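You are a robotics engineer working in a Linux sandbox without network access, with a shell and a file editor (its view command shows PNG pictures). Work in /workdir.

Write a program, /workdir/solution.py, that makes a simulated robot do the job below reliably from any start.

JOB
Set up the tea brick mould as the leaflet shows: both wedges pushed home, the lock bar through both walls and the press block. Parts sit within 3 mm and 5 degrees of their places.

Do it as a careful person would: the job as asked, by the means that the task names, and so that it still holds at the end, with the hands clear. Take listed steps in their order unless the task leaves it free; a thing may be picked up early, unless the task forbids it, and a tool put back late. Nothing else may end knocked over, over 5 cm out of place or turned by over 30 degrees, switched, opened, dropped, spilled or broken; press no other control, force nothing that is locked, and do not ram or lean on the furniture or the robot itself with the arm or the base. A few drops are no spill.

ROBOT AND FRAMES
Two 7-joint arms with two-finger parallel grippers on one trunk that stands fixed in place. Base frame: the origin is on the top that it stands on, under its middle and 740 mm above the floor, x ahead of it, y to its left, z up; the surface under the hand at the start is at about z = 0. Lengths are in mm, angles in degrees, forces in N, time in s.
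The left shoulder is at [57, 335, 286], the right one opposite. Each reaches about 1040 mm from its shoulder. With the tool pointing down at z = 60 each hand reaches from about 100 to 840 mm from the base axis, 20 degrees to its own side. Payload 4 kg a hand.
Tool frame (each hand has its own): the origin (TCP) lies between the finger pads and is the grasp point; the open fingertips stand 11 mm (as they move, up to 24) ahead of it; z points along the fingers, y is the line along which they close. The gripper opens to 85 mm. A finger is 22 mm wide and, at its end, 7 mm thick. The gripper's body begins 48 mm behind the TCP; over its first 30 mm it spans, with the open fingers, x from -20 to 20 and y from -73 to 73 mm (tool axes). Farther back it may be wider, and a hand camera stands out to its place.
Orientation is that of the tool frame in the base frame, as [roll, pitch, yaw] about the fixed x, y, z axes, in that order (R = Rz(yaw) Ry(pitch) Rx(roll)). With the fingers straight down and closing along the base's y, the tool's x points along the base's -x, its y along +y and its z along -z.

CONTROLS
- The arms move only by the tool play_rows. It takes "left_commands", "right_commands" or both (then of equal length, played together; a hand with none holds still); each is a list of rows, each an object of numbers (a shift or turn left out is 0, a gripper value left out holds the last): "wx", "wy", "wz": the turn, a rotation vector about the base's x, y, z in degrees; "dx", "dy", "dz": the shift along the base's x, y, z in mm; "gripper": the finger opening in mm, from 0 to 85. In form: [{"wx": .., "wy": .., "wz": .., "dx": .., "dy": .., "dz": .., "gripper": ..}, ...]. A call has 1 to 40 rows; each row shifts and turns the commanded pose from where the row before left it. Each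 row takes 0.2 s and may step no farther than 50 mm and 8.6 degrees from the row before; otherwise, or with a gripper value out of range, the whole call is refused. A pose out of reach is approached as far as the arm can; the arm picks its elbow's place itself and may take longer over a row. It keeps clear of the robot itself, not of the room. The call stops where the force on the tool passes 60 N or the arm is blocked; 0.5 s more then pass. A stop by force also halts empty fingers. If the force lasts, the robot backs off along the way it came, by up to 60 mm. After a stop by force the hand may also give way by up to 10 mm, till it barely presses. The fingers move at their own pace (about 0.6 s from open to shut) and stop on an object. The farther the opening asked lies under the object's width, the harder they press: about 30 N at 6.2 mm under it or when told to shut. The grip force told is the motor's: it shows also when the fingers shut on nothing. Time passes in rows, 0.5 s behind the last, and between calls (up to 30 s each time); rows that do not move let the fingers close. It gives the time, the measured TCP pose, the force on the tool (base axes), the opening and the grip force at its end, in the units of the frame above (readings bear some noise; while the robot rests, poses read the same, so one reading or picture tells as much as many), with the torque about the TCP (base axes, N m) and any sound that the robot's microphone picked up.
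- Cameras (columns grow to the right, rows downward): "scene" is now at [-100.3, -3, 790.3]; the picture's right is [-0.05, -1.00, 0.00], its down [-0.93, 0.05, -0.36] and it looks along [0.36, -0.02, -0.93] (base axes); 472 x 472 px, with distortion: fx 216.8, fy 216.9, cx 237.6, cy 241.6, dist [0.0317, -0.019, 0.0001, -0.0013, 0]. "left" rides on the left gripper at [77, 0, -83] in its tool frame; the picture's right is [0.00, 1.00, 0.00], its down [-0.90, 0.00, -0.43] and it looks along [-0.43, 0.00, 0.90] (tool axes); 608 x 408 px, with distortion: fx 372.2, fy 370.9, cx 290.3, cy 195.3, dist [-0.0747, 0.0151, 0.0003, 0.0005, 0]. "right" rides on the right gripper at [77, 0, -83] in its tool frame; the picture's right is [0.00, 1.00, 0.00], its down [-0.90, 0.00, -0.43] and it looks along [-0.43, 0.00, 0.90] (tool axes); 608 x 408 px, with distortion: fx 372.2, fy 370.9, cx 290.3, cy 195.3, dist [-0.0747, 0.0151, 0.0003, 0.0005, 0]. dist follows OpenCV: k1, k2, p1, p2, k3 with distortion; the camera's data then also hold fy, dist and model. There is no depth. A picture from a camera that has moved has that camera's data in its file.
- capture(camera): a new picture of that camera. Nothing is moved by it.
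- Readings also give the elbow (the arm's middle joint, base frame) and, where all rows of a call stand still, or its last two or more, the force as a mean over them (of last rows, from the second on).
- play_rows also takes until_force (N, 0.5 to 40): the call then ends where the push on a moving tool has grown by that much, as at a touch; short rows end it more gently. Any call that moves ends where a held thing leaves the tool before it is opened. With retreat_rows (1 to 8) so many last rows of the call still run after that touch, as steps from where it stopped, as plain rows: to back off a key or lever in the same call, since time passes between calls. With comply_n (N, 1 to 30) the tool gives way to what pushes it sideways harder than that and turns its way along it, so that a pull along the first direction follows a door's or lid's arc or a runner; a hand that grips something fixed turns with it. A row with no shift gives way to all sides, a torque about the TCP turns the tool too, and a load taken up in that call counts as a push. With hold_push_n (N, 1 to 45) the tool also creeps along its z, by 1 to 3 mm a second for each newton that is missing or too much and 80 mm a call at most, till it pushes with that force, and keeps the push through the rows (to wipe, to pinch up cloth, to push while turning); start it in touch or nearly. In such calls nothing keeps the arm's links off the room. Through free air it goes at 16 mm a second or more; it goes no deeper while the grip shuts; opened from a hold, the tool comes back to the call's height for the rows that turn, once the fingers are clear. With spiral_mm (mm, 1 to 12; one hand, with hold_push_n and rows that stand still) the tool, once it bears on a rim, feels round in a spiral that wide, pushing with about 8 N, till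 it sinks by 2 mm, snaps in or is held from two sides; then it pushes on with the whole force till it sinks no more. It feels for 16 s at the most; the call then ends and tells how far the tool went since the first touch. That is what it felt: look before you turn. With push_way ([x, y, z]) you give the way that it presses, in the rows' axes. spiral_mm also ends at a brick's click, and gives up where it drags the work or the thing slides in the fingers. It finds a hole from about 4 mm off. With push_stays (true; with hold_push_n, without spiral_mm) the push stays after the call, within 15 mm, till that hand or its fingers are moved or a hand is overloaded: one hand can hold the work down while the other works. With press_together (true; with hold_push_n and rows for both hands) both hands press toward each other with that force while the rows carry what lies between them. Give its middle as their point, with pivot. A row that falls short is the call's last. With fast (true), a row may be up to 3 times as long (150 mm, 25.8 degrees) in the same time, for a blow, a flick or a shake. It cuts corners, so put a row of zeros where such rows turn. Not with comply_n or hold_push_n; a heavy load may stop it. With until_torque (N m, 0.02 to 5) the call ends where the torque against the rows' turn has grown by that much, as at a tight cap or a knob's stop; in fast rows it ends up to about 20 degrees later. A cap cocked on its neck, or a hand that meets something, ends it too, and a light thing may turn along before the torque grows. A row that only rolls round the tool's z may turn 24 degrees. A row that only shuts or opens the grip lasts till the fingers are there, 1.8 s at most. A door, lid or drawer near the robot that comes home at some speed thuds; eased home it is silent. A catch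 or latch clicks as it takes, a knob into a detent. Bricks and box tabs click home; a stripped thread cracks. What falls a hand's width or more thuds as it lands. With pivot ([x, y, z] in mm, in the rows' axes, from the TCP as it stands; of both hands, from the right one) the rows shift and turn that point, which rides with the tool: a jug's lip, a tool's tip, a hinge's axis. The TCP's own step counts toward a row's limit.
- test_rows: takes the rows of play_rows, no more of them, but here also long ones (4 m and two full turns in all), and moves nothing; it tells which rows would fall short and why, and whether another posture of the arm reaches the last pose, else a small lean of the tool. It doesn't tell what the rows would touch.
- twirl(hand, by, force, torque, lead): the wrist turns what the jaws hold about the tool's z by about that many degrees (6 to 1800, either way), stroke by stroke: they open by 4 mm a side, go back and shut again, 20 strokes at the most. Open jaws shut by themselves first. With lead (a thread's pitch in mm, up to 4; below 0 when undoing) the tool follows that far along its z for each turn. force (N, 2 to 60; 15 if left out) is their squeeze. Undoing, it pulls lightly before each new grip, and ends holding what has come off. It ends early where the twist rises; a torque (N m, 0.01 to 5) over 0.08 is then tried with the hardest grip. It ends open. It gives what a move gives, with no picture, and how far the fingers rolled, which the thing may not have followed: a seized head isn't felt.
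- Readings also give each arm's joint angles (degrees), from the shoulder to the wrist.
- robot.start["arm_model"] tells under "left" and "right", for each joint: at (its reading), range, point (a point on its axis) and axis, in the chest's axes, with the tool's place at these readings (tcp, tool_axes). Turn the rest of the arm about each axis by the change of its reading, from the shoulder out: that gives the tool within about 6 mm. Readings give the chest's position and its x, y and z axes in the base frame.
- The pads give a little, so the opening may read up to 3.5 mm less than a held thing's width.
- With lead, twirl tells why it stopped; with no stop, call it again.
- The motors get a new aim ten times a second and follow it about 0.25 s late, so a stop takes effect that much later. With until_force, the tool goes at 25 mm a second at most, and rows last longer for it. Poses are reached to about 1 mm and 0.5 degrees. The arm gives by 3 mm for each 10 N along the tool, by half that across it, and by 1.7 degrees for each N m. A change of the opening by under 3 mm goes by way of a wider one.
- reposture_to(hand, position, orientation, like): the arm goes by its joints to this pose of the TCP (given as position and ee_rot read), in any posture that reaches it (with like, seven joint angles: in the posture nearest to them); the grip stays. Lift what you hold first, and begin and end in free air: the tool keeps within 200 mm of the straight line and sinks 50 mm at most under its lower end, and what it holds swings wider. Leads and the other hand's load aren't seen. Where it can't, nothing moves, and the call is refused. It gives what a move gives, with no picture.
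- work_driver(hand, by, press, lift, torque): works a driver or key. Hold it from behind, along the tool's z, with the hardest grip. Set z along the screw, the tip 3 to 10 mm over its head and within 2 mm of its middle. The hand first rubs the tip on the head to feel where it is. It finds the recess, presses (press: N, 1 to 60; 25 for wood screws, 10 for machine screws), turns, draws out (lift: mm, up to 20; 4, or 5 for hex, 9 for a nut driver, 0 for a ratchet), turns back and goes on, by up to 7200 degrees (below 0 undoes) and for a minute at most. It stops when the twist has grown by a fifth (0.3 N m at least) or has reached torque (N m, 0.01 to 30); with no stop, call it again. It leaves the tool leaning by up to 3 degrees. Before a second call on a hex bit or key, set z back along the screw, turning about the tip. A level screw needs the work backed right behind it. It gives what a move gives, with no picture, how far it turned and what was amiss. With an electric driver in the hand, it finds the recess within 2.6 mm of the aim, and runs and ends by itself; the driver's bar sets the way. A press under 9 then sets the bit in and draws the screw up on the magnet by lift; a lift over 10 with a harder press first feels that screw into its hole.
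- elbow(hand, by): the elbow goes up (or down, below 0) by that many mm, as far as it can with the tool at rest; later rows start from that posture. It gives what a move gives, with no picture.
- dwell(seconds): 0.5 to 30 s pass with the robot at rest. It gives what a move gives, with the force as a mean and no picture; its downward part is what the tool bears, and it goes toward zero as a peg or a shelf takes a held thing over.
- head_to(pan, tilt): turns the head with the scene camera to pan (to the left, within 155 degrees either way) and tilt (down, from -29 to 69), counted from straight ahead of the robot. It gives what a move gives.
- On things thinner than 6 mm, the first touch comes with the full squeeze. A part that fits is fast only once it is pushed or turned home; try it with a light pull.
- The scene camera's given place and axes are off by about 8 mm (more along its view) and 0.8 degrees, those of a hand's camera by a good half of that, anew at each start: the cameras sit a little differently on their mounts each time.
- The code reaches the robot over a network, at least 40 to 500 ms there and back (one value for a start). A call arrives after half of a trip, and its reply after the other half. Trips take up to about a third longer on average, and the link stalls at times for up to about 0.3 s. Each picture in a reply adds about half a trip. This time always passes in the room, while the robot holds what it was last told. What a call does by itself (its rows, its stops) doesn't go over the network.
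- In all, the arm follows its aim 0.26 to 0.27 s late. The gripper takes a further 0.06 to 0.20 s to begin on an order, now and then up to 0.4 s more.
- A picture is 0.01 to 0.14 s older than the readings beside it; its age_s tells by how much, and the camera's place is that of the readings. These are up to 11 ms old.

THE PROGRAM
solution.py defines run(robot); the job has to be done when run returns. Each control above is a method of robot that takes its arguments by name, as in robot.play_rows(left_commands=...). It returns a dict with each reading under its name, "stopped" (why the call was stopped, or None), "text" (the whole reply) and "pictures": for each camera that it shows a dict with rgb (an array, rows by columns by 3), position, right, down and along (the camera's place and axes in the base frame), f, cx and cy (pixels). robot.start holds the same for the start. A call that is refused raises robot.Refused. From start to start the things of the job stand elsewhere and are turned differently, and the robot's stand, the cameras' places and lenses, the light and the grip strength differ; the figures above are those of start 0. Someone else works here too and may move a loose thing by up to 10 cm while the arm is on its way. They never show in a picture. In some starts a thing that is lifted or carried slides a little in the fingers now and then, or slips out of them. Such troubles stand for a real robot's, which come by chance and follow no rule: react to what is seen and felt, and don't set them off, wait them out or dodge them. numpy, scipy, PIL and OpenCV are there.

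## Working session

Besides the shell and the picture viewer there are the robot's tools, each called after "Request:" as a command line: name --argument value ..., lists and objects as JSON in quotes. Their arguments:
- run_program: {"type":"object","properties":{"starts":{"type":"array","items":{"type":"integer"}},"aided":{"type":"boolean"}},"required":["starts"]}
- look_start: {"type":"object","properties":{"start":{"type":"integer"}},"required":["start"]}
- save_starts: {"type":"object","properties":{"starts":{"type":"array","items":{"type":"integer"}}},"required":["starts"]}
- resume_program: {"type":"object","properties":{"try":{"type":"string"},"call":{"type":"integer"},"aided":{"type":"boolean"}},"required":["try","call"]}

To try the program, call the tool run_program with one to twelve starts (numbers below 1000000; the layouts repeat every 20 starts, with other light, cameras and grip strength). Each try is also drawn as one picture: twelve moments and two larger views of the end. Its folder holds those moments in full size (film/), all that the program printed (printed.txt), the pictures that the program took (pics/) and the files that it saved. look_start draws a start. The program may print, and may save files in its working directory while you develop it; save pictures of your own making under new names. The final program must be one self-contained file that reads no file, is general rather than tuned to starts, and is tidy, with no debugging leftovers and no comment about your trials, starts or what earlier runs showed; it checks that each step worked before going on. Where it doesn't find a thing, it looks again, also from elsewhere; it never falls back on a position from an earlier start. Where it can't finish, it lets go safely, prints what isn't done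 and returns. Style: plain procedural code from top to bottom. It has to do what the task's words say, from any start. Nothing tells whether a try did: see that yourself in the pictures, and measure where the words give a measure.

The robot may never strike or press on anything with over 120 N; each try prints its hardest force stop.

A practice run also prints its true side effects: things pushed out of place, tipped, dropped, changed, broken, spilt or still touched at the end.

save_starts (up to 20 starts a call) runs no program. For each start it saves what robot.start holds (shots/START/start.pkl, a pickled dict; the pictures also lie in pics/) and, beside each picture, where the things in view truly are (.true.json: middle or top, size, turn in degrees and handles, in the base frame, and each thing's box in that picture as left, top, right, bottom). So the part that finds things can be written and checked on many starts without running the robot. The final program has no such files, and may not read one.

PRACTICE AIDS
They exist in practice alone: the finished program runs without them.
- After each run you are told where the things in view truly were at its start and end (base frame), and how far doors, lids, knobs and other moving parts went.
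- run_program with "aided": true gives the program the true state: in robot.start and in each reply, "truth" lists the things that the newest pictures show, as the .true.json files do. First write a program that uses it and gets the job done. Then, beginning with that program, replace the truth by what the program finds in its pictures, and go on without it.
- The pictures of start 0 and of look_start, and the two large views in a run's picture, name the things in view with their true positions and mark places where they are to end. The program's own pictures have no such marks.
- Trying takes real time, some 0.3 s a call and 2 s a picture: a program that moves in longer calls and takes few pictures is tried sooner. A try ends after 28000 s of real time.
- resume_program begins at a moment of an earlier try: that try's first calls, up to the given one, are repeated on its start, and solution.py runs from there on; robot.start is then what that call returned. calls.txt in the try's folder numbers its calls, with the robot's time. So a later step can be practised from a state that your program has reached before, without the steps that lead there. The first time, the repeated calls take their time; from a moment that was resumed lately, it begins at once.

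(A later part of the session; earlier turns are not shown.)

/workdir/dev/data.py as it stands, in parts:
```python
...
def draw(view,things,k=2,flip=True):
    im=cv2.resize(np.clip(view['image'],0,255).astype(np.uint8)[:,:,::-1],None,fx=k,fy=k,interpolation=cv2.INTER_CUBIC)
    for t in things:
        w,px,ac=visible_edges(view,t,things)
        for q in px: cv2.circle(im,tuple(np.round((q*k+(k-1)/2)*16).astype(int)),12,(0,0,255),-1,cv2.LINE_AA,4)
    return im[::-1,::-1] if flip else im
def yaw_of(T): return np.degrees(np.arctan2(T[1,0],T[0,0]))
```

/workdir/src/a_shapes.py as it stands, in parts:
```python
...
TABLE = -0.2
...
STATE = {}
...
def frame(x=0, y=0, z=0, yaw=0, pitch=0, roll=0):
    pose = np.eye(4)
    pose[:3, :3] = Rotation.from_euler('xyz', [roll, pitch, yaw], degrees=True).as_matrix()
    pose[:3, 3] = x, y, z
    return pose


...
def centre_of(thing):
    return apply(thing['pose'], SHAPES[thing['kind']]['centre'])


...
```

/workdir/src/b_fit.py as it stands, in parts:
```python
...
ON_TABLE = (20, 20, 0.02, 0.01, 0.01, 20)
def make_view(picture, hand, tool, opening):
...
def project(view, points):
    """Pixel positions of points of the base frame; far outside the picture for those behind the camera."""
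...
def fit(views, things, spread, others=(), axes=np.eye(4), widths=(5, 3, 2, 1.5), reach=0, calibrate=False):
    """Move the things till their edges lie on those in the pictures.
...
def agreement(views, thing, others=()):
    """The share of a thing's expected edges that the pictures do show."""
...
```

```bash
cd /workdir && cat src/e_survey.py src/f_plan.py src/g_steps.py dev/debug.py build.py lg.sh
```

```text
# ---------------------------------------------------------------- looking around

WANTED = {'bed': 1, 'press block': 1, 'long wall': 2, 'plate': 1, 'short wall': 2, 'wedge': 2, 'lock bar': 1}
SURVEYS = ([(330, 450), (330, 150)], [(450, 120), (450, 400), (280, 680)], [(230, 30), (380, 580), (400, 280)])


def things_of(kind, placed=None):
    return [thing for thing in STATE['things'] if thing['kind'] == kind and placed in (None, bool(thing.get('placed')))]


def overhead_pose(x, y):
    """The tool pose from which the hand's camera looks almost straight down from high above that spot."""
    return frame(x, y, 520, pitch=-20) @ DOWN @ frame(*-NOMINAL_MOUNT[:3, 3])


def survey(spots):
    views = []
    for hand in HANDS:
        if abs(tool_of(HANDS[hand == 'left'])[1, 3]) < 400:
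            make_way_for(hand)
        for x, y in spots:
            travel(hand, overhead_pose(x, y * SIDE[hand]), 85)
            views.append(look(hand))
    return views


def viewpoints(hand, target, count):
    """Up to `count` reachable tool poses that see the target from close by and from different sides."""
    around = obstacles(hand)
    options = []
    for distance, pitch, yaw in itertools.product((240, 320, 420), (0, -20, 15, -40), range(0, 360, 15)):
        camera = frame(*target, yaw, pitch) @ DOWN @ moved(NOMINAL_MOUNT, -NOMINAL_MOUNT[:3, 3]) @ frame(z=-distance)
        pose = camera @ inv(NOMINAL_MOUNT)
        if leeway(hand, pose) > 4 and clearance(pose, 85, around) > 25:
            options.append((distance / 4 + abs(pitch), yaw, pose))
    chosen = []
    while options and len(chosen) < count:
        chosen.append(min(options, key=lambda option: option[0] - min([abs(wrap(option[1] - other[1])) for other in chosen] + [120])))
        options = [option for option in options if abs(wrap(option[1] - chosen[-1][1])) > 25]
    return sorted((pose for _, _, pose in chosen), key=lambda pose: joints_for(hand, pose)[6])


def find_bed(views):
    """The cameras may not agree with each other yet, so the bed is sought in each picture alone."""
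    beds = [bed for view in views for bed in find([view], 'bed', 1, [], least=0.45)]
    return max(beds, key=lambda bed: bed['score'], default=None)


def calibrate(bed, views):
    """Find how the hand cameras sit on their mounts, by looking at the bed from several sides."""
    fit(views, [bed], ON_TABLE, reach=14, calibrate=True)
    close = []
    for hand in HANDS[::-1]:
        make_way_for(hand)
        for pose in viewpoints(hand, centre_of(bed), 4):
            travel(hand, pose, 85)
            close.append(look(hand))
            fit(views + close, [bed], ON_TABLE, reach=30, calibrate=True)
    return close


def find_missing(views, toppled):
    """Add the things that these pictures show to the known ones; tell whether all are known now."""
    for kind, count in WANTED.items():
        missing = count - len(things_of(kind))
        if missing:
            STATE['things'] += find(views, kind, missing, STATE['things'], toppled)
    return len(STATE['things']) == sum(WANTED.values())


def first_look():
    for hand in HANDS:
        line_to(hand, raised(tool_of(hand), 400 - tool_of(hand)[2, 3]), 40)
    for hand in HANDS:
        swing_to(hand, overhead_pose(330, 450 * SIDE[hand]))
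    views = survey(SURVEYS[0])
    map_table(views)
    bed = find_bed(views)
    STATE['things'] = [dict(bed, placed=True)]
    close = calibrate(STATE['things'][0], views)
    done = find_missing(views, False)
    for spots in SURVEYS[1:]:
        if not done:
            views += survey(spots)
            done = find_missing(views, False)
    fit(views + close, STATE['things'], ON_TABLE, widths=(3, 2, 1.5), calibrate=True)
    map_table(views)


# ---------------------------------------------------------------- choosing a grip

# Ways to hold each kind of part: the axis along which the fingers close, its width there, and spots for the pads.
HOLDS = {'plate': [(1, 52.4, [(x, 0, 7) for x in (0, -20, 20)])],
         'long wall': [(1, 14.8, [(x, 0, 54) for x in (0, -24, 24)])],
         'short wall': [(1, 11.9, [(x, 0, 25) for x in (0, -8, 8)])],
         'wedge': [(0, 39.8, [(0, y, 30) for y in (4, 6, 8)])],
         'press block': [(1, 13.7, [(x, 0, 48) for x in (0, -20, 20)])],
         'lock bar': [(1, 9.9, [(x, 0, 5) for x in (-20, 20)])]}
# Where each kind of part sits on the bed, on one side or at one end; the other is half a turn away.
SEATS = {'plate': frame(z=14.6), 'long wall': frame(0, 34.5, 9.5), 'short wall': frame(48.2, 0, 18.1, 90),
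         'wedge': frame(0, 50.4, 17.6), 'press block': frame(z=40.4), 'lock bar': frame(z=61.7, yaw=90)}
SYMMETRIC = ('plate', 'short wall', 'press block', 'lock bar')
BAR_RUN = 120


def the_bed():
    return things_of('bed')[0]


def open_seats(kind):
    """Poses on the bed, in its frame, that a part of this kind may still take."""
    seats = [frame(yaw=turn) @ SEATS[kind] for turn in (0, 180)]
    if kind == 'short wall':
        seats += [seat @ frame(yaw=180) for seat in seats]
    taken = [thing['seat'][:2, 3] for thing in things_of(kind, True)]
    return [seat for seat in seats if all(norm(seat[:2, 3] - place) > 5 for place in taken)]


def grips(thing):
    """Tool poses, in the part's frame, that come at it from above; each with the part's width there and a cost."""
    centre = SHAPES[thing['kind']]['centre']
    for axis, width, spots in HOLDS[thing['kind']]:
        closing = np.eye(3)[axis]
        downward = -thing['pose'][2, :3]
        if abs(downward @ closing) > 0.5:
            continue
        downward = unit(downward - closing * (downward @ closing))
        for spot, sign, lean in itertools.product(spots, (1, -1), range(-50, 51, 10)):
            grip = frame(*spot)
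            grip[:3, :3] = np.transpose([np.cross(sign * closing, downward), sign * closing, downward])
            lever = norm(np.cross(spot - centre, downward))
            yield grip @ frame(pitch=lean, z=0) @ frame(z=-finger_reach(width)), width, abs(lean) / 10 + lever / 15


def rise_over(thing, pose):
    """How far the hand must rise from a grip for the fingertips to be well above the part."""
    top = apply(thing['pose'], SHAPES[thing['kind']]['corners'])[:, 2].max()
    return max(top + 22, 60) - apply(pose, np.array([0, 0, 24]))[2]


def way_in(kind, seat_pose, grip):
    """Poses that the tool goes through as it brings a part to its seat, from the outside in."""
    if kind == 'lock bar':
        outward = np.sign(grip[0, 3] + grip[0, 2] * 20)
        return [seat_pose @ frame(outward * run) @ grip for run in (BAR_RUN, 80, 38)]
    top = {'plate': 45, 'long wall': 60}.get(kind, 90)
    return [raised(seat_pose @ grip, rise) for rise in (top, 25, 10, 0)]


def plans(thing, goals):
    """Ways to bring a part to one of the goals in a single grip, the best first."""
    options = []
    for (grip, width, cost), hand in itertools.product(list(grips(thing)), HANDS):
        pose = thing['pose'] @ grip
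        slack = min(leeway(hand, pose), leeway(hand, raised(pose, rise_over(thing, pose))))
        for goal in goals if slack > 0 else ():
            least = min(slack, *(leeway(hand, pose) for pose in way_in(thing['kind'], goal['pose'], grip)))
            for depth in (10, 6, 3, 0, -2) if least > 0 else ():
                options.append(dict(goal, hand=hand, grip=grip @ frame(z=depth), width=width, thing=thing,
                                    cost=cost + max(0, 20 - least) / 5 - depth / 6))
    around = {hand: obstacles(hand, [thing]) for hand in HANDS}
    for plan in sorted(options, key=lambda option: option['cost']):
        pose, width = thing['pose'] @ plan['grip'], plan['width']
        checks = [(pose, width), (raised(pose, 0.7), width + 16), (raised(pose, 25), width + 16)]
        checks += [(pose, width + 7) for pose in way_in(thing['kind'], plan['pose'], plan['grip'])[::-1]]
        if all(clearance(pose, min(opening, 85), around[plan['hand']]) > 0 for pose, opening in checks):
            yield plan


# ---------------------------------------------------------------- picking and seating

IN_HAND = (4, 0.4, 4, 0.3, 4, 0.5)
IN_SEAT = (0.5, 0.5, 0.1, 0.3, 0.1, 0.4)
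# Heights over the seat at which a part first meets a narrow gap, the highest first.
ENTRIES = {'plate': (3,), 'long wall': (8,), 'short wall': (63.5,), 'wedge': (20,), 'press block': (41, 13.5)}


def pick(plan):
    hand, thing, width = plan['hand'], plan['thing'], plan['width']
    planned = thing['pose']
    make_way_for(hand)
    travel(hand, raised(planned @ plan['grip'], rise_over(thing, planned @ plan['grip'])), min(width + 16, 85))
    if fit_either_way([look(hand)], thing, STATE['things'], reach=24) < 0.5:
        raise Setback(f"the {thing['kind']} is not where it was")
    if max(map(norm, difference(planned, thing['pose']))) > 6:
        return False
    pose = thing['pose'] @ plan['grip']
    settle(hand, raised(pose, tool_of(hand)[2, 3] - pose[2, 3]), 1)
    if line_to(hand, raised(pose, 3), 5, until_force=6):
        raise Setback(f"the fingers met something on their way to the {thing['kind']}")
    settle(hand, pose, 0.8)
    set_fingers(hand, 0)
    if not -4.5 < reading(hand, 'opening') - width < 1.5:
        raise Setback(f"the fingers did not close on the {thing['kind']}")
    STATE['load'][hand] = dict(thing=thing, width=width, in_hand=inv(tool_of(hand)) @ thing['pose'])
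    line_to(hand, raised(pose, 45), 10)
    check_load(hand, look(hand))
    return True


def check_load(hand, view):
    """Measure how the part sits in the fingers."""
    load = STATE['load'][hand]
    fit([view], [load['thing']], IN_HAND, axes=view['tool'], reach=16)
    load['in_hand'] = inv(view['tool']) @ load['thing']['pose']
    return agreement([view], load['thing'])


def check_mould(view):
    """Measure where the bed and the parts in it are."""
    bed, before = the_bed(), the_bed()['pose']
    parts = [thing for thing in STATE['things'] if thing.get('placed') and thing is not bed]
    fit([view], [bed], (2, 2, 0.02, 0.01, 0.01, 1), STATE['things'], widths=(4, 2, 1.5))
    for part in parts:
        part['pose'] = bed['pose'] @ inv(before) @ part['pose']
    fit([view], parts, IN_SEAT, STATE['things'], axes=bed['pose'], widths=(3, 2, 1.5))
    return agreement([view], bed, STATE['things'])


def on_bed(thing, point):
    return apply(inv(the_bed()['pose']) @ thing['pose'], np.array(point, float))


def aim(kind, seat):
    """The seat, in the base frame, adjusted to where the parts around it really are."""
    seat = seat.copy()
    walls = sorted(things_of('long wall', True), key=lambda wall: on_bed(wall, (0, 0, 0))[1])
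    if kind == 'short wall':
        near, far = (max((on_bed(wall, (x, -2.5, 72)) for x in (-48.2, 48.2)), key=lambda end: end[0] * seat[0, 3]) for wall in walls)
        seat = moved(seat, 0, (0, 0, np.degrees(np.arctan2(near[0] - far[0], far[1] - near[1]))))
        seat[:2, 3] = (near + far)[:2] / 2
    elif kind == 'wedge':
        face = on_bed(walls[int(seat[1, 3] > 0)], (0, 7.4, 35))[1]
        seat[1, 3] = face + np.sign(face) * 8.5
    elif kind == 'press block':
        seat[0, 3] = np.mean([on_bed(wall, (0, 0, 36))[0] for wall in things_of('short wall', True)])
        seat[1, 3] = np.mean([on_bed(wall, (0, 0, 72))[1] for wall in walls])
    elif kind == 'lock bar':
        near, far = (on_bed(wall, (0, 0, 57.15)) for wall in walls)
        seat = moved(seat, 0, (0, 0, np.degrees(np.arctan2(near[0] - far[0], far[1] - near[1]))))
        seat[:, 3] = *(near + far) / 2 - (0, 0, 4.95), 1
    return the_bed()['pose'] @ seat


def take_aim(hand, seat):
    """Look at the mould and the held part; give the tool pose that has the part in its seat."""
    view = look(hand)
    load = STATE['load'][hand]
    if check_load(hand, view) < 0.3 or check_mould(view) < 0.4:
        raise Setback(f"the {load['thing']['kind']} or the bed is not as expected")
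    return aim(load['thing']['kind'], seat) @ inv(load['in_hand'])


def lower_into_seat(plan):
    hand, kind = plan['hand'], plan['thing']['kind']
    travel(hand, way_in(kind, plan['pose'], inv(STATE['load'][hand]['in_hand']))[0])
    goal = take_aim(hand, plan['seat'])
    outward = plan['pose'][:3, 1] * (1.5 if kind == 'wedge' else 0)
    settle(hand, moved(raised(goal, tool_of(hand)[2, 3] - goal[2, 3]), outward), 0.6)
    for entry in ENTRIES[kind]:
        line_to(hand, moved(raised(goal, entry + 3), outward), 4, until_force=5)
        for attempt in range(8):
            goal = take_aim(hand, plan['seat'])
            settle(hand, raised(goal, entry + 2))
            line_to(hand, raised(goal, entry - 4), 1, until_force=4)
            if tool_of(hand)[2, 3] - goal[2, 3] < entry - 1.8:
                break
            line_to(hand, raised(tool_of(hand), 3), 1.5)
        else:
            raise Setback(f'the {kind} does not go in')
    line_to(hand, raised(goal, 3), 4, until_force=8)
    line_to(hand, raised(goal, -4), 1, until_force=6)
    return goal


def let_go(hand, rise):
    load = STATE['load'].pop(hand)
    set_fingers(hand, min(load['width'] + 7, 85))
    line_to(hand, raised(tool_of(hand), rise), 5)


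def seat_part(kind):
    while True:
        goals = [dict(seat=seat, pose=the_bed()['pose'] @ seat) for seat in open_seats(kind)]
        plan = min((plan for thing in things_of(kind, False) for plan in itertools.islice(plans(thing, goals), 1)), key=lambda plan: plan['cost'])
        if pick(plan):
            break
    hand, thing = plan['hand'], plan['thing']
    if kind == 'lock bar':
        return
    lower_into_seat(plan)
    let_go(hand, 60)
    thing.update(placed=True, seat=plan['seat'])
    check_mould(look(hand))


def run(robot):
    build_shapes()
    STATE.update(robot=robot, reply=robot.start, things=[], load={}, leaflets=np.zeros((0, 3)),
                 mount={hand: NOMINAL_MOUNT for hand in HANDS})
    first_look()
    for kind in ('plate', 'long wall', 'long wall', 'short wall', 'short wall', 'wedge', 'wedge', 'press block', 'lock bar'):
        seat_part(kind)


# ======== development only ========
import pickle, time, traceback, copy, functools
np.set_printoptions(precision=2, suppress=True, linewidth=200)
_LOG = open('log.txt', 'w'); _VIEWS = []; _N = [0]
def log(*a): print(f"[{_N[0]} {STATE['reply']['time']:.0f}s]", *a, file=_LOG, flush=True)
def _six(T): return np.r_[T[:3, 3], Rotation.from_matrix(T[:3, :3]).as_euler('xyz', degrees=True)]
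class _Robot:
    def __init__(self, robot): self.r = robot; self.start = robot.start; self.Refused = robot.Refused
    def __getattr__(self, name):
        def f(**kw):
            out = getattr(self.r, name)(**kw); _N[0] += 1
            if name == 'capture':
                _VIEWS.append(dict(n=_N[0], pic=out['pictures'][kw['camera']], hand=kw['camera'], tool=tool_of(kw['camera']), opening=reading(kw['camera'], 'opening'), truth=out.get('truth')))
                STATE['truth'] = out.get('truth')
            elif name != 'test_rows':
                h = kw.get('hand') or ('left' if 'left_commands' in kw else 'right')
                snd = [v for k, v in out.items() if 'sound' in k and v]
                if out['stopped'] or snd or 'short' in out['text'].replace('short mould', ''): log('   !!', name, out['stopped'], snd, out[h + '_wrist_force'], [l for l in out['text'].split('\n') if not l.startswith(('left_', 'right_', 'time', 'chest', 'head', 'truth'))])
            return out
        return f
def _trace(name, show):
    fn = globals()[name]
    def g(*a, **k):
        try: r = fn(*a, **k)
        except Setback as e:
            log(name, 'SETBACK', e); raise
        s = show(r, *a, **k)
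        if s: log(name, s)
        return r
    globals()[name] = g
def _snap():
    if _VIEWS: _VIEWS[-1].update(things=[dict(kind=t['kind'], pose=t['pose'].copy(), placed=t.get('placed')) for t in STATE['things']], mount=dict(STATE['mount']))
    return ''
def _err(h, pose): return np.concatenate(difference(pose, tool_of(h)))
def _onbed(t): return _six(inv(the_bed()['pose']) @ t['pose'])
_trace('line_to', lambda r, h, pose, *a, **k: f"{a} {k} err {_err(h, pose)} F {reading(h, 'wrist_force')} op {reading(h, 'opening')}")
_trace('travel', lambda r, h, pose, *a, **k: f"{h} {_six(pose)} q {reading(h, 'joint angles')} dq {np.round(np.array(reading(h, 'joint angles')) - joints_for(h, pose))}")
_trace('set_fingers', lambda r, h, o: f"{o} -> {reading(h, 'opening')} grip {reading(h, 'grip_force')} F {reading(h, 'wrist_force')}")
_trace('check_load', lambda r, h, *a: f"{r:.2f} in_hand {_six(STATE['load'][h]['in_hand'])}" + _snap())
_trace('check_mould', lambda r, *a: f"{r:.2f} bed {_six(the_bed()['pose'])[[0, 1, 5]]} " + ' '.join(f"{t['kind'][:2]}{_onbed(t)}" for t in STATE['things'][1:] if t.get('placed')) + _snap())
_trace('first_look', lambda r: '\n'.join(f"{t['kind']} {_six(t['pose'])} {t['score']:.2f}" for t in STATE['things']) + str([np.concatenate(difference(NOMINAL_MOUNT, STATE['mount'][h])) for h in HANDS]))
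_trace('pick', lambda r, p: f"{r} {p['thing']['kind']} {p['hand']} grip {_six(p['grip'])} cost {p['cost']:.1f}")
_trace('fit_either_way', lambda r, v, t, o, reach=0: reach and f"{t['kind']} {r:.2f} {_six(t['pose'])}" + _snap())
_run = run
def run(robot):
    t0 = time.time()
    try: _run(_Robot(robot))
    except Exception:
        traceback.print_exc(file=_LOG); print('CRASH', traceback.format_exc()[-300:])
    log('real time', time.time() - t0); _LOG.close()
    pickle.dump(dict(views=_VIEWS, state={k: v for k, v in STATE.items() if k not in ('robot', 'reply')}), open('views.pkl', 'wb'))
import glob,sys
s=''.join(open(f).read() for f in sorted(glob.glob('/workdir/src/*.py')))
for extra in sys.argv[1:]: s+=open(f'/workdir/dev/{extra}.py').read()
open('/workdir/solution.py','w').write(s); compile(s,'solution.py','exec'); print(len(s.splitlines()),'lines')
#!/bin/bash
# usage: lg.sh run from to [pattern]
grep -v "^ *File\|^    " runs/$1/log.txt | sed -E 's/!! play_rows stopped in row [0-9]+ \([a-z]+ hand\): the force on the tool changed.*as far along as the tool got/!! touch/; s/\["(left|right) joints allow.*//; s/ +/ /g; s/\[ /[/g; s/\{\} //; s/\{.until_force.: ([0-9]+)\}/uf\1/' | awk -v a=$2 -v b=$3 '{n=substr($1,2)+0; if (n>=a && n<=b) print}' | grep -E "${4:-.}" | cut -c1-${W:-200}
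```

```bash
cd /workdir && ls runs/012_start9 runs/012_start9/pics | head -80; cat dev/data.py dev/t4.py; W=220 ./lg.sh 012_start9 150 240 | head -120
```

```text
runs/012_start9:
calls.txt
film
film.png
log.txt
pics
printed.txt
solution.py
views.pkl

runs/012_start9/pics:
000_left.json
000_left.png
000_right.json
000_right.png
000_scene.json
000_scene.png
007_left.json
007_left.png
010_left.json
010_left.png
013_right.json
013_right.png
016_right.json
016_right.png
019_right.json
019_right.png
022_right.json
022_right.png
024_right.json
024_right.png
027_right.json
027_right.png
034_left.json
034_left.png
037_left.json
037_left.png
040_left.json
040_left.png
043_left.json
043_left.png
053_right.json
053_right.png
060_right.json
060_right.png
065_right.json
065_right.png
068_right.json
068_right.png
076_right.json
076_right.png
083_left.json
083_left.png
090_left.json
090_left.png
093_left.json
093_left.png
095_left.json
095_left.png
109_left.json
109_left.png
116_right.json
116_right.png
121_right.json
121_right.png
124_right.json
124_right.png
126_right.json
126_right.png
135_right.json
135_right.png
138_right.json
138_right.png
146_right.json
146_right.png
149_right.json
149_right.png
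153_right.json
153_right.png
166_right.json
import glob,pickle,sys,time
import numpy as np
np.set_printoptions(precision=2,suppress=True,linewidth=170)
for f in sorted(glob.glob('/workdir/src/*.py')): exec(compile(open(f).read(),f,'exec'))
build_shapes()
NAMES={'iron mould bed':('bed',0),'brass pattern plate':('plate',0),'long mould wall':('long wall',0),'short mould wall':('short wall',90),'dark wedge':('wedge',0),'press block':('press block',0),'steel lock bar':('lock bar',90)}
def true_things(truth):
    return [dict(kind=NAMES[t['name']][0],pose=frame(t['centre'][0],t['centre'][1],TABLE,t['yaw']+NAMES[t['name']][1])) for t in truth if t['name'] in NAMES]
def old_view(s):
    T=np.eye(4); T[:3,3],T[:3,:3]=s['pose']
    v=make_view(s['pic'],s['hand'],T,s['opening']); v['rgb']=s['pic']['rgb']; return v
def survey_data(n):
    d=pickle.load(open(sorted(glob.glob(f'/workdir/runs/0[01][089]_start{n}/shots.pkl'))[0],'rb'))
    import json
    t=json.load(open(f'/workdir/shots/{n}/pics/000_scene.true.json'))['things']
    STATE['mount']={h:NOMINAL_MOUNT.copy() for h in HANDS}
    return [old_view(s) for s in d['shots']],true_things(t),t
def draw(view,things,k=2,flip=True):
    im=cv2.resize(np.clip(view['image'],0,255).astype(np.uint8)[:,:,::-1],None,fx=k,fy=k,interpolation=cv2.INTER_CUBIC)
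    for t in things:
        w,px,ac=visible_edges(view,t,things)
        for q in px: cv2.circle(im,tuple(np.round((q*k+(k-1)/2)*16).astype(int)),12,(0,0,255),-1,cv2.LINE_AA,4)
    return im[::-1,::-1] if flip else im
def yaw_of(T): return np.degrees(np.arctan2(T[1,0],T[0,0]))
exec(open('/workdir/dev/data.py').read())
F=pickle.load(open('dev/survey_fit.pkl','rb'))
for n in map(int,sys.argv[1:]):
    views,_,t=survey_data(n); STATE['mount'],things=F[n]
    map_table(views); STATE['things']=things; things[0]['placed']=True
    line=''; t0=time.time()
    for kind in ['plate','long wall','long wall','short wall','short wall','wedge','wedge','press block','lock bar']:
        x=things_of(kind,False)[0]
        goals=[dict(seat=s,pose=the_bed()['pose']@s) for s in open_seats(kind)]
        p=next(plans(x,goals),None)
        if p is None: line+=f' {kind[:2]}:NONE'; p=goals[0]
        else:
            g=p['grip']; a=x['pose']@g; b=way_in(kind,p['pose'],g)[0]
            r=route(p['hand'],raised(a,rise_over(x,a)+25),b,p['width'],dict(thing=x,in_hand=inv(g)))
            line+=f" {kind[:2]}:{p['hand'][0]} {p['cost']:.1f} t{np.degrees(np.arccos(-g[2,2])):.0f} z{apply(g,np.array([0,0,finger_reach(p['width'])]))[2]:.0f}"+(' NOROUTE' if r is None else f' h{max(q[2,3] for q in r):.0f}')
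        x.update(pose=p['pose'],seat=p['seat'],placed=True)
    print(n,round(time.time()-t0),line,[len(viewpoints(h,centre_of(things[0]),4)) for h in HANDS],flush=True)
[150 364s] check_load 0.80 in_hand [-0.41 -0.25 39.41 179.77 0.56 -179.91]
[150 364s] check_mould 0.77 bed [330.43 9.39 5.86] lo[0.01 -34.78 10.58 0.38 -0.15 179.83] lo[0.07 34.25 10.14 -0.28 -0.14 0.27] pl[0.28 -0.32 15.49 0.02 0.07 0.05] sh[49.19 0.35 17.55 -0.17 -0.1 90.53]
[151 366s] line_to (5,) err [0.08 -0.32 -0.4 0.04 0.04 0.17] F [0.1, 0.0, -0.8] op 11.9
[152 369s] line_to (1,) uf4 err [0.18 -0.02 0.1 -0.37 0.09 0.17] F [1.1, 0.1, 0.0] op 11.9
[153 373s] line_to (4,) uf8 err [0.18 -0.42 -0.9 0.04 0.04 -0.33] F [-0.2, 0.8, 0.0] op 11.9
[154 373s] !! touch"]
[154 375s] line_to (1,) uf6 err [-0.02 0.68 4. -0.24 -0.19 -0.13] F [-0.9, -0.1, 1.5] op 11.9
[155 376s] set_fingers 18.9 -> 19.0 grip 0.1 F [0.5, -0.5, -0.2]
[156 380s] line_to (5,) err [0.1 -0.3 0. 0. 0. 0. ] F [0.1, 0.7, -0.3] op 19.0
[157 380s] check_mould 0.72 bed [330.43 9.24 5.97] lo[0.04 -34.93 10.54 0.46 -0.15 179.58] lo[0.37 34.72 10.13 -0.23 -0.13 -0.16] pl[0.16 -0.21 15.49 0.03 0.07 0.03] sh[-47.62 1.02 18.09 0.16 -0.24 -89.9 ] sh[49.12 0.33 
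[158 382s] line_to () err [0.2 -0.3 0.2 0. 0. 0. ] F [0.0, -0.3, 0.7] op 19.0
[159 388s] travel right [300. -760. 380. 180. 0. -60.] q [-60.4, 25.3, 0.7, 60.6, -0.1, 94.2, 0.9] dq [0. 0. 1. -0. -0. 0. 0.]
[160 390s] set_fingers 55.8 -> 56.3 grip 0.0 F [0.1, 0.1, -0.2]
[163 401s] line_to () err [0.23 1.48 -0.9 0. -0. -0.02] F [0.3, 0.2, -0.2] op 56.3
[163 401s] travel left [230.57 -252.48 84. 180. 0. -70.68] q [72.8, 51.9, -1.5, 67.2, 1.4, 61.0, -3.6] dq [-1. -0. -2. 0. 1. -0. -1.]
[164 401s] fit_either_way wedge 0.89 [233.47 -260.17 -0.2 0. 0. -160.64]
[164 401s] pick False wedge left grip [0. 8. 46.85 180. -0. -90. ] cost -0.4
[165 403s] travel left [236.12 -267.71 84. -180. 0. -70.64] q [72.8, 54.3, -1.5, 61.8, 1.3, 64.0, -3.5] dq [-1. 0. -2. -0. 1. 0. -1.]
[166 403s] fit_either_way wedge 0.75 [233.45 -260.2 -0.2 0. 0. 19.18]
[166 403s] pick False wedge left grip [0. 8. 46.85 180. 0. 90. ] cost -0.4
[167 405s] travel left [230.82 -252.64 84. 180. 0. -70.82] q [72.8, 52.0, -1.6, 66.8, 1.5, 61.1, -3.7] dq [-1. -0. -2. 0. 2. -0. -1.]
[168 405s] fit_either_way wedge 0.87 [233.4 -260.09 -0.2 0. 0. -160.62]
[168 405s] pick False wedge left grip [0. 8. 46.85 180. -0. -90. ] cost -0.4
[169 406s] travel left [236.06 -267.63 84. -180. 0. -70.62] q [72.8, 54.3, -1.6, 61.8, 1.4, 64.0, -3.6] dq [-1. 0. -2. -0. 1. 0. -1.]
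[170 406s] fit_either_way wedge 0.80 [233.25 -259.97 -0.2 0. 0. 19.25]
[170 406s] pick False wedge left grip [0. 8. 46.85 180. 0. 90. ] cost -0.4
[171 408s] travel left [230.62 -252.42 84. 180. 0. -70.75] q [72.7, 51.9, -1.7, 66.8, 1.6, 61.2, -3.8] dq [-1. -0. -2. -0. 2. 0. -1.]
[172 408s] fit_either_way wedge 0.90 [233.6 -260.36 -0.2 0. 0. -160.61]
[172 408s] pick False wedge left grip [0. 8. 46.85 180. -0. -90. ] cost -0.4
[173 410s] travel left [236.26 -267.91 84. -180. 0. -70.61] q [72.7, 54.3, -1.7, 61.9, 1.5, 63.9, -3.6] dq [-1. 0. -2. -0. 1. 0. -1.]
[174 410s] fit_either_way wedge 0.84 [233.26 -260.26 -0.2 0. 0. -160.25]
[175 413s] line_to (5,) uf6 err [-0.06 -0.41 -0.06 -0. 0. 0.05] F [-0.1, -0.5, 0.0] op 56.3
[176 415s] line_to (5,) err [0.24 0.29 -0.06 -0. 0. 0.05] F [-0.7, -0.1, 0.2] op 56.3
[177 416s] set_fingers 0 -> 40.0 grip 38.4 F [-0.1, -0.4, 0.1]
[178 418s] line_to (10,) err [-0.06 0.29 0.04 -0. 0. 0.05] F [0.1, -0.1, -0.5] op 40.0
[179 418s] check_load 0.66 in_hand [-4.98 0.04 43.89 -179.66 -0.02 90.06]
[179 418s] pick True wedge left grip [0. 8. 46.85 180. 0. 90. ] cost -0.4
[180 421s] line_to () err [0.1 0. 0.2 0. 0. 0. ] F [-0.2, -0.6, -0.3] op 40.0
[181 428s] travel left [324.59 64.58 151.25 179.98 0.34 96.03] q [46.2, 20.4, 1.9, 113.8, -1.3, 45.3, -139.5] dq [1. -0. 2. 0. -1. -0. 1.]
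[182 428s] check_load 0.71 in_hand [0.37 0.7 47.96 -172.09 0. 90.05]
[182 428s] check_mould 0.89 bed [330.13 8.85 5.81] lo[-0.04 -34.62 10.52 0.54 -0.16 179.71] lo[0.27 34.86 10.1 -0.2 -0.09 0.04] pl[0.16 -0.21 15.49 0.03 0.07 0.03] sh[-47.62 1.02 18.09 0.16 -0.24 -89.9 ] sh[49.12 0.33 17
[183 430s] line_to (5,) err [0.2 0.3 0. 0.21 0.01 0.05] F [0.8, -0.9, -0.5] op 40.0
[184 434s] line_to (4,) uf5 err [0.1 0.6 -0.44 -0.08 -0.02 0.05] F [1.8, 1.2, -0.5] op 40.0
[185 434s] check_load 0.79 in_hand [1.23 0.91 46.51 -173.5 -0.03 89.97]
[185 434s] check_mould 0.81 bed [330.27 8.95 5.77] lo[0.49 -34.65 10.52 0.53 -0.16 179.69] lo[0.13 34.07 10.13 -0.15 -0.09 0.04] pl[0.16 -0.21 15.49 0.03 0.07 0.03] sh[-47.62 1.02 18.09 0.16 -0.24 -89.9 ] sh[49.12 0.33 1
[186 436s] line_to (5,) err [0.2 2.71 1.17 0.19 0.15 0.24] F [0.8, 5.9, 3.5] op 40.0
[187 438s] line_to (5,) err [0.3 2.41 0.47 0.49 0.18 0.14] F [0.1, 11.7, 6.3] op 40.0
[188 439s] line_to (5,) err [-0.4 2.21 -0.33 0.33 -0.24 0.09] F [2.7, 14.2, 5.5] op 40.0
[189 440s] line_to (5,) err [-0.7 -0.29 -0.73 -0.09 -0.08 0.17] F [2.2, 12.8, 4.6] op 40.0
[190 442s] line_to (5,) err [-0.5 -0.39 -0.83 -0.11 0.12 0.14] F [0.7, 11.5, 3.7] op 40.0
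[191 443s] line_to (5,) err [-0.4 -0.49 -0.83 0.19 0.15 -0.16] F [0.1, 10.5, 0.5] op 40.0
[192 443s] !! touch"]
[192 445s] line_to (1,) uf4 err [-0.5 0.01 5.07 0.2 0.05 -0.24] F [0.4, 1.3, -0.3] op 40.0
[193 446s] line_to (1.5,) err [0. -0.2 0.3 -0.1 -0.01 -0. ] F [-0.2, 0.1, -0.2] op 40.0
[194 446s] check_load 0.77 in_hand [1.82 1.06 46.25 -173.1 -0.04 89.94]
[194 446s] check_mould 0.44 bed [329.99 8.19 6.35] lo[0.26 -34.65 10.52 0.53 -0.16 179.68] lo[0.04 33.96 10.12 -0.18 -0.09 0.01] pl[0.16 -0.21 15.49 0.03 0.07 0.03] sh[-47.62 1.02 18.09 0.16 -0.24 -89.9 ] sh[49.12 0.33 1
[195 448s] line_to (5,) err [0.33 1.14 -0.32 0.08 0.25 -0.22] F [0.6, 2.3, 0.8] op 40.0
[196 449s] line_to (5,) err [-0.17 1.04 -0.52 0.33 -0.22 0.24] F [0.5, 3.9, 0.4] op 40.0
[197 451s] line_to (5,) err [-0.17 0.94 -0.52 0.23 -0.23 0.14] F [1.1, 5.1, -1.1] op 40.0
[198 452s] line_to (5,) err [0.53 0.84 -0.42 0.06 0.45 -0.24] F [1.4, 8.0, 0.2] op 40.0
[199 453s] line_to (5,) err [0.13 0.64 -0.32 0.21 -0.03 -0.18] F [1.9, 8.9, 0.1] op 40.0
[200 455s] line_to (5,) err [0.03 0.64 -0.12 0.02 -0.15 0.23] F [1.9, 10.3, -1.4] op 40.0
[201 455s] !! touch"]
[201 456s] line_to (1,) uf4 err [0.03 1.14 5.68 -0.08 -0.16 0.23] F [0.5, 2.4, 0.9] op 40.0
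[202 458s] line_to (1.5,) err [-0.2 -0.2 -0.2 0.01 -0.1 0.01] F [0.1, 1.3, 0.5] op 40.0
[203 458s] check_load 0.78 in_hand [2.4 1.2 45.95 -172.55 -0. 90.07]
[203 458s] check_mould 0.84 bed [329.98 5.85 6.06] lo[0.43 -34.66 10.52 0.53 -0.16 179.68] lo[0.07 33.68 10.13 -0.16 -0.09 0.02] pl[0.16 -0.21 15.49 0.03 0.07 0.03] sh[-47.62 1.02 18.09 0.16 -0.24 -89.9 ] sh[49.12 0.33 1
[204 460s] line_to (5,) err [0.12 3.32 1.74 0.32 0.23 0.15] F [0.1, 8.9, 3.1] op 40.0
[205 461s] line_to (5,) err [0.12 3.02 0.64 0.56 -0.05 0.08] F [0.3, 14.2, 6.5] op 40.0
[206 462s] line_to (5,) err [0.42 -2.88 -0.86 -0.47 0.14 -0.06] F [0.8, 7.8, 4.1] op 40.0
[207 464s] line_to (5,) err [-0.08 -2.78 -0.96 -0.41 -0.45 0.02] F [1.3, 3.7, -0.7] op 40.0
[208 465s] line_to (5,) err [-0.08 -0.88 0.34 -0.35 -0.05 0.07] F [1.1, -0.1, -1.1] op 40.0
[209 466s] line_to (5,) err [0.12 0.12 0.14 0.21 0.31 0.03] F [-0.3, 1.1, -0.1] op 40.0
[210 469s] line_to (1,) uf4 err [0.22 -0.48 -0.96 0.04 0.1 -0.34] F [1.0, -0.1, 0.2] op 40.0
[211 471s] line_to (4,) uf8 err [0.02 -0.98 3.64 -0.54 -0.17 0.08] F [0.7, -1.7, 7.6] op 40.0
[212 471s] !! touch"]
[212 472s] line_to (1,) uf6 err [0.02 -1.08 10.84 -0.34 -0.14 0.08] F [0.6, 0.0, 0.9] op 40.0
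[213 474s] set_fingers 46.8 -> 46.7 grip 0.2 F [-0.1, 0.1, 0.4]
[214 478s] line_to (5,) err [-0.4 0. 0.6 -0.1 -0.01 0. ] F [-0.6, 0.2, -0.3] op 46.7
[215 478s] check_mould 0.56 bed [329.56 5.61 6.07] lo[0.42 -34.68 10.52 0.52 -0.16 179.69] lo[0.31 33.9 10.13 -0.21 -0.09 0.01] pl[0.16 0. 15.48 0.06 0.07 0.05] sh[-47.62 1.02 18.09 0.16 -0.24 -89.9 ] sh[49.12 0.33 17.54
[216 480s] set_fingers 55.8 -> 55.7 grip 0.1 F [0.1, -0.5, 0.5]
[217 482s] travel left [348.88 336.93 84. 180. 0. 151.94] q [-0.2, 21.4, 1.8, 133.1, -1.3, 25.5, -149.0] dq [1. -0. 2. -0. -1. 0. 2.]
[218 482s] fit_either_way wedge 0.91 [356.64 333.1 -0.2 -0. -0. 61.88]
[219 485s] line_to (5,) uf6 err [-0.38 0.13 0.34 0.14 0.04 0.02] F [-0.3, -1.3, 0.6] op 55.8
[220 487s] line_to (5,) err [0.42 -0.17 -0.36 -0.4 0.1 0.02] F [-0.2, 0.6, -1.6] op 56.2
[221 488s] set_fingers 0 -> 39.9 grip 38.6 F [-0.1, 0.3, 0.5]
[222 491s] line_to (10,) err [-0.08 -0.17 -0.16 0.18 -0.09 0.02] F [-0.2, -0.1, -0.1] op 39.9
[223 491s] check_load 0.89 in_hand [-7.96 0.2 47.73 -179.82 0.4 90.05]
[223 491s] pick True wedge left grip [0. 8. 46.85 180. -0. 90. ] cost 1.2
[224 493s] line_to () err [-0.4 -0.2 0. -0.09 0.05 -0. ] F [-0.5, 0.2, 0.3] op 39.9
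[225 503s] travel left [335.62 -52.59 155.09 -179.6 0.18 -83.88] q [52.8, 30.8, -2.3, 94.8, 2.0, 54.4, 27.8] dq [-2. -0. -2. 0. 1. -0. -1.]
[226 503s] check_load 0.82 in_hand [-8.36 0.27 48.42 -179.27 0.41 90.06]
[226 503s] check_mould 0.46 bed [329.29 4.69 5.95] lo[0.35 -34.65 10.52 0.53 -0.16 179.71] lo[0.31 34.02 10.13 -0.25 -0.09 -0. ] pl[0.16 0. 15.48 0.06 0.07 0.05] sh[-47.62 1.02 18.09 0.16 -0.24 -89.9 ] sh[49.12 0.33 17.5
[227 505s] line_to (5,) err [0.68 -0.51 0.1 -0.01 -0.19 0.19] F [1.0, 0.2, -0.4] op 39.9
[228 506s] line_to (5,) err [-0.12 -0.11 -0.2 0.04 0.32 -0.31] F [0.3, -0.1, -0.2] op 39.9
[229 506s] !! touch"]
[229 509s] line_to (4,) uf5 err [0.78 -0.01 39.5 0.06 0.12 -0.01] F [-0.8, 0.2, 0.9] op 39.9
[230 509s] check_load 0.80 in_hand [-8.52 0.16 48.41 -179.4 0.39 90.01]
[230 509s] check_mould 0.40 bed [329.32 5.91 6.06] lo[0.37 -34.48 10.52 0.57 -0.15 179.89] lo[0.3 34.22 10.15 -0.33 -0.09 0.02] pl[0.16 0. 15.48 0.06 0.07 0.05] sh[-47.62 1.02 18.09 0.16 -0.24 -89.9 ] sh[49.12 0.33 17.54
[230 509s] real time 426.35043716430664
```

```bash
cd /workdir && export OMP_NUM_THREADS=1 OPENBLAS_NUM_THREADS=1 && cat > dev/w1.py <<'EOF'
exec(open('/workdir/dev/data.py').read())
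D=pickle.load(open('runs/012_start9/views.pkl','rb'))
V={v['n']:v for v in D['views']}
print(list(V))
def mk(v):
    STATE['mount']=dict(v.get('mount') or D['state']['mount'])
    return make_view(v['pic'],v['hand'],v['tool'],v['opening'])
ims=[]
for n in (164,166,179,185,215,218):
    v=V[n]; view=mk(v)
    print(n,[ (t['name'],t['centre'],t['yaw']) for t in v['truth'] if 'wedge' in t['name'] or 'bed' in t['name']])
    th=v['things']
    im=draw(view,[],k=1)
    ims.append(im)
cv2.imwrite('/tmp/a.png',np.vstack([np.hstack(ims[i:i+2]) for i in (0,2,4)]))
EOF
python dev/w1.py
```

```text
[5, 7, 9, 11, 13, 15, 17, 19, 24, 26, 28, 30, 37, 43, 47, 49, 56, 61, 67, 69, 71, 83, 89, 94, 96, 98, 106, 109, 116, 119, 122, 134, 139, 144, 148, 150, 157, 164, 166, 168, 170, 172, 174, 179, 182, 185, 194, 203, 215, 218, 223, 226, 230]
164 [('iron mould bed', [330.0, 9.0, 19.0], -174.0), ('dark wedge', [356.0, 333.0, 19.0], 62.0), ('dark wedge', [233.0, -260.0, 19.0], 19.0)]
166 [('iron mould bed', [330.0, 9.0, 19.0], -174.0), ('dark wedge', [356.0, 333.0, 19.0], 62.0), ('dark wedge', [233.0, -260.0, 19.0], 19.0)]
179 [('iron mould bed', [330.0, 9.0, 19.0], -174.0), ('dark wedge', [356.0, 333.0, 19.0], 62.0), ('dark wedge', [233.0, -260.0, 64.0], 19.0)]
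185 [('iron mould bed', [330.0, 9.0, 19.0], -174.0), ('dark wedge', [356.0, 333.0, 19.0], 62.0), ('dark wedge', [325.0, 55.0, 55.0], -174.0)]
215 [('iron mould bed', [330.0, -1.0, 19.0], -174.0), ('dark wedge', [356.0, 333.0, 19.0], 62.0), ('dark wedge', [324.0, 47.0, 38.0], -174.0)]
218 [('iron mould bed', [330.0, -1.0, 19.0], -174.0), ('dark wedge', [356.0, 333.0, 19.0], 62.0), ('dark wedge', [324.0, 47.0, 38.0], -174.0)]
```

View /tmp/a.png

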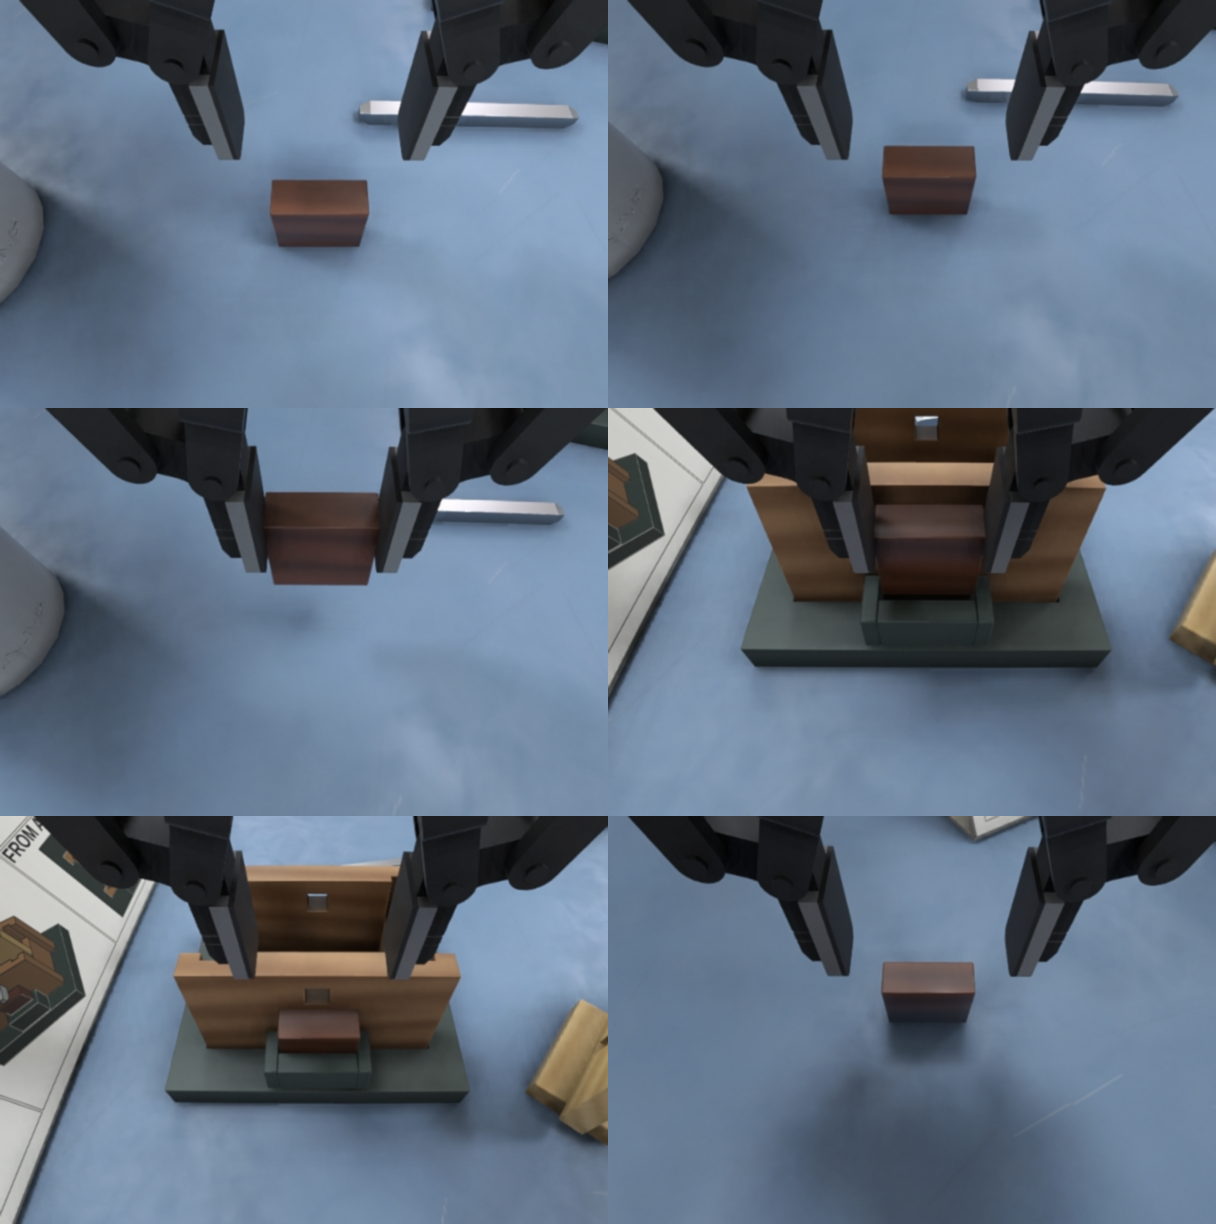

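```bash
cd /workdir && export OMP_NUM_THREADS=1 OPENBLAS_NUM_THREADS=1 && cat > dev/w2.py <<'EOF'
exec(open('/workdir/dev/data.py').read())
D=pickle.load(open('runs/012_start9/views.pkl','rb'))
V={v['n']:v for v in D['views']}
def mk(v):
    STATE['mount']=dict(v.get('mount') or D['state']['mount'])
    return make_view(v['pic'],v['hand'],v['tool'],v['opening'])
def crop(view,t,k=4,r=(70,60)):
    im=draw(view,[t],k=k,flip=False)
    c=(project(view,centre_of(t)[None])[0]*k).astype(int)
    return im[c[1]-r[1]*k:c[1]+r[1]*k,c[0]-r[0]*k:c[0]+r[0]*k][::-1,::-1]
rows=[]
for n,p in ((164,(233.4,-260.1,19.2)),(166,(233.4,-260.1,19.2)),(218,(356.6,333.1,62))):
    v=V[n]; view=mk(v); r=[]
    for turn in (0,180):
        t=dict(kind='wedge',pose=frame(p[0],p[1],TABLE,p[2]+turn))
        fit([view],[t],ON_TABLE,reach=24)
        print(n,turn,t['pose'][:3,3],yaw_of(t['pose']),agreement([view],t), view['faint'])
        r.append(crop(view,t))
    rows.append(np.hstack(r))
cv2.imwrite('/tmp/a.png',np.vstack(rows))
EOF
python dev/w2.py
```

```text
164 0 [ 233.39 -260.05   -0.2 ] 19.796475838574494 0.7884267776076568 2.0
164 180 [ 233.47 -260.17   -0.2 ] -160.65046425601346 0.6369822844777306 2.0
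166 0 [ 233.45 -260.2    -0.2 ] 19.18185050612797 0.7550311146832692 2.0
166 180 [ 233.52 -260.4    -0.2 ] -160.49010456791032 0.6502874141723204 2.0
218 0 [356.65 333.13  -0.2 ] 61.764475984553535 0.930547260086312 2.0
218 180 [356.73 333.25  -0.2 ] -118.13275528302482 0.5849908053243635 2.0
```

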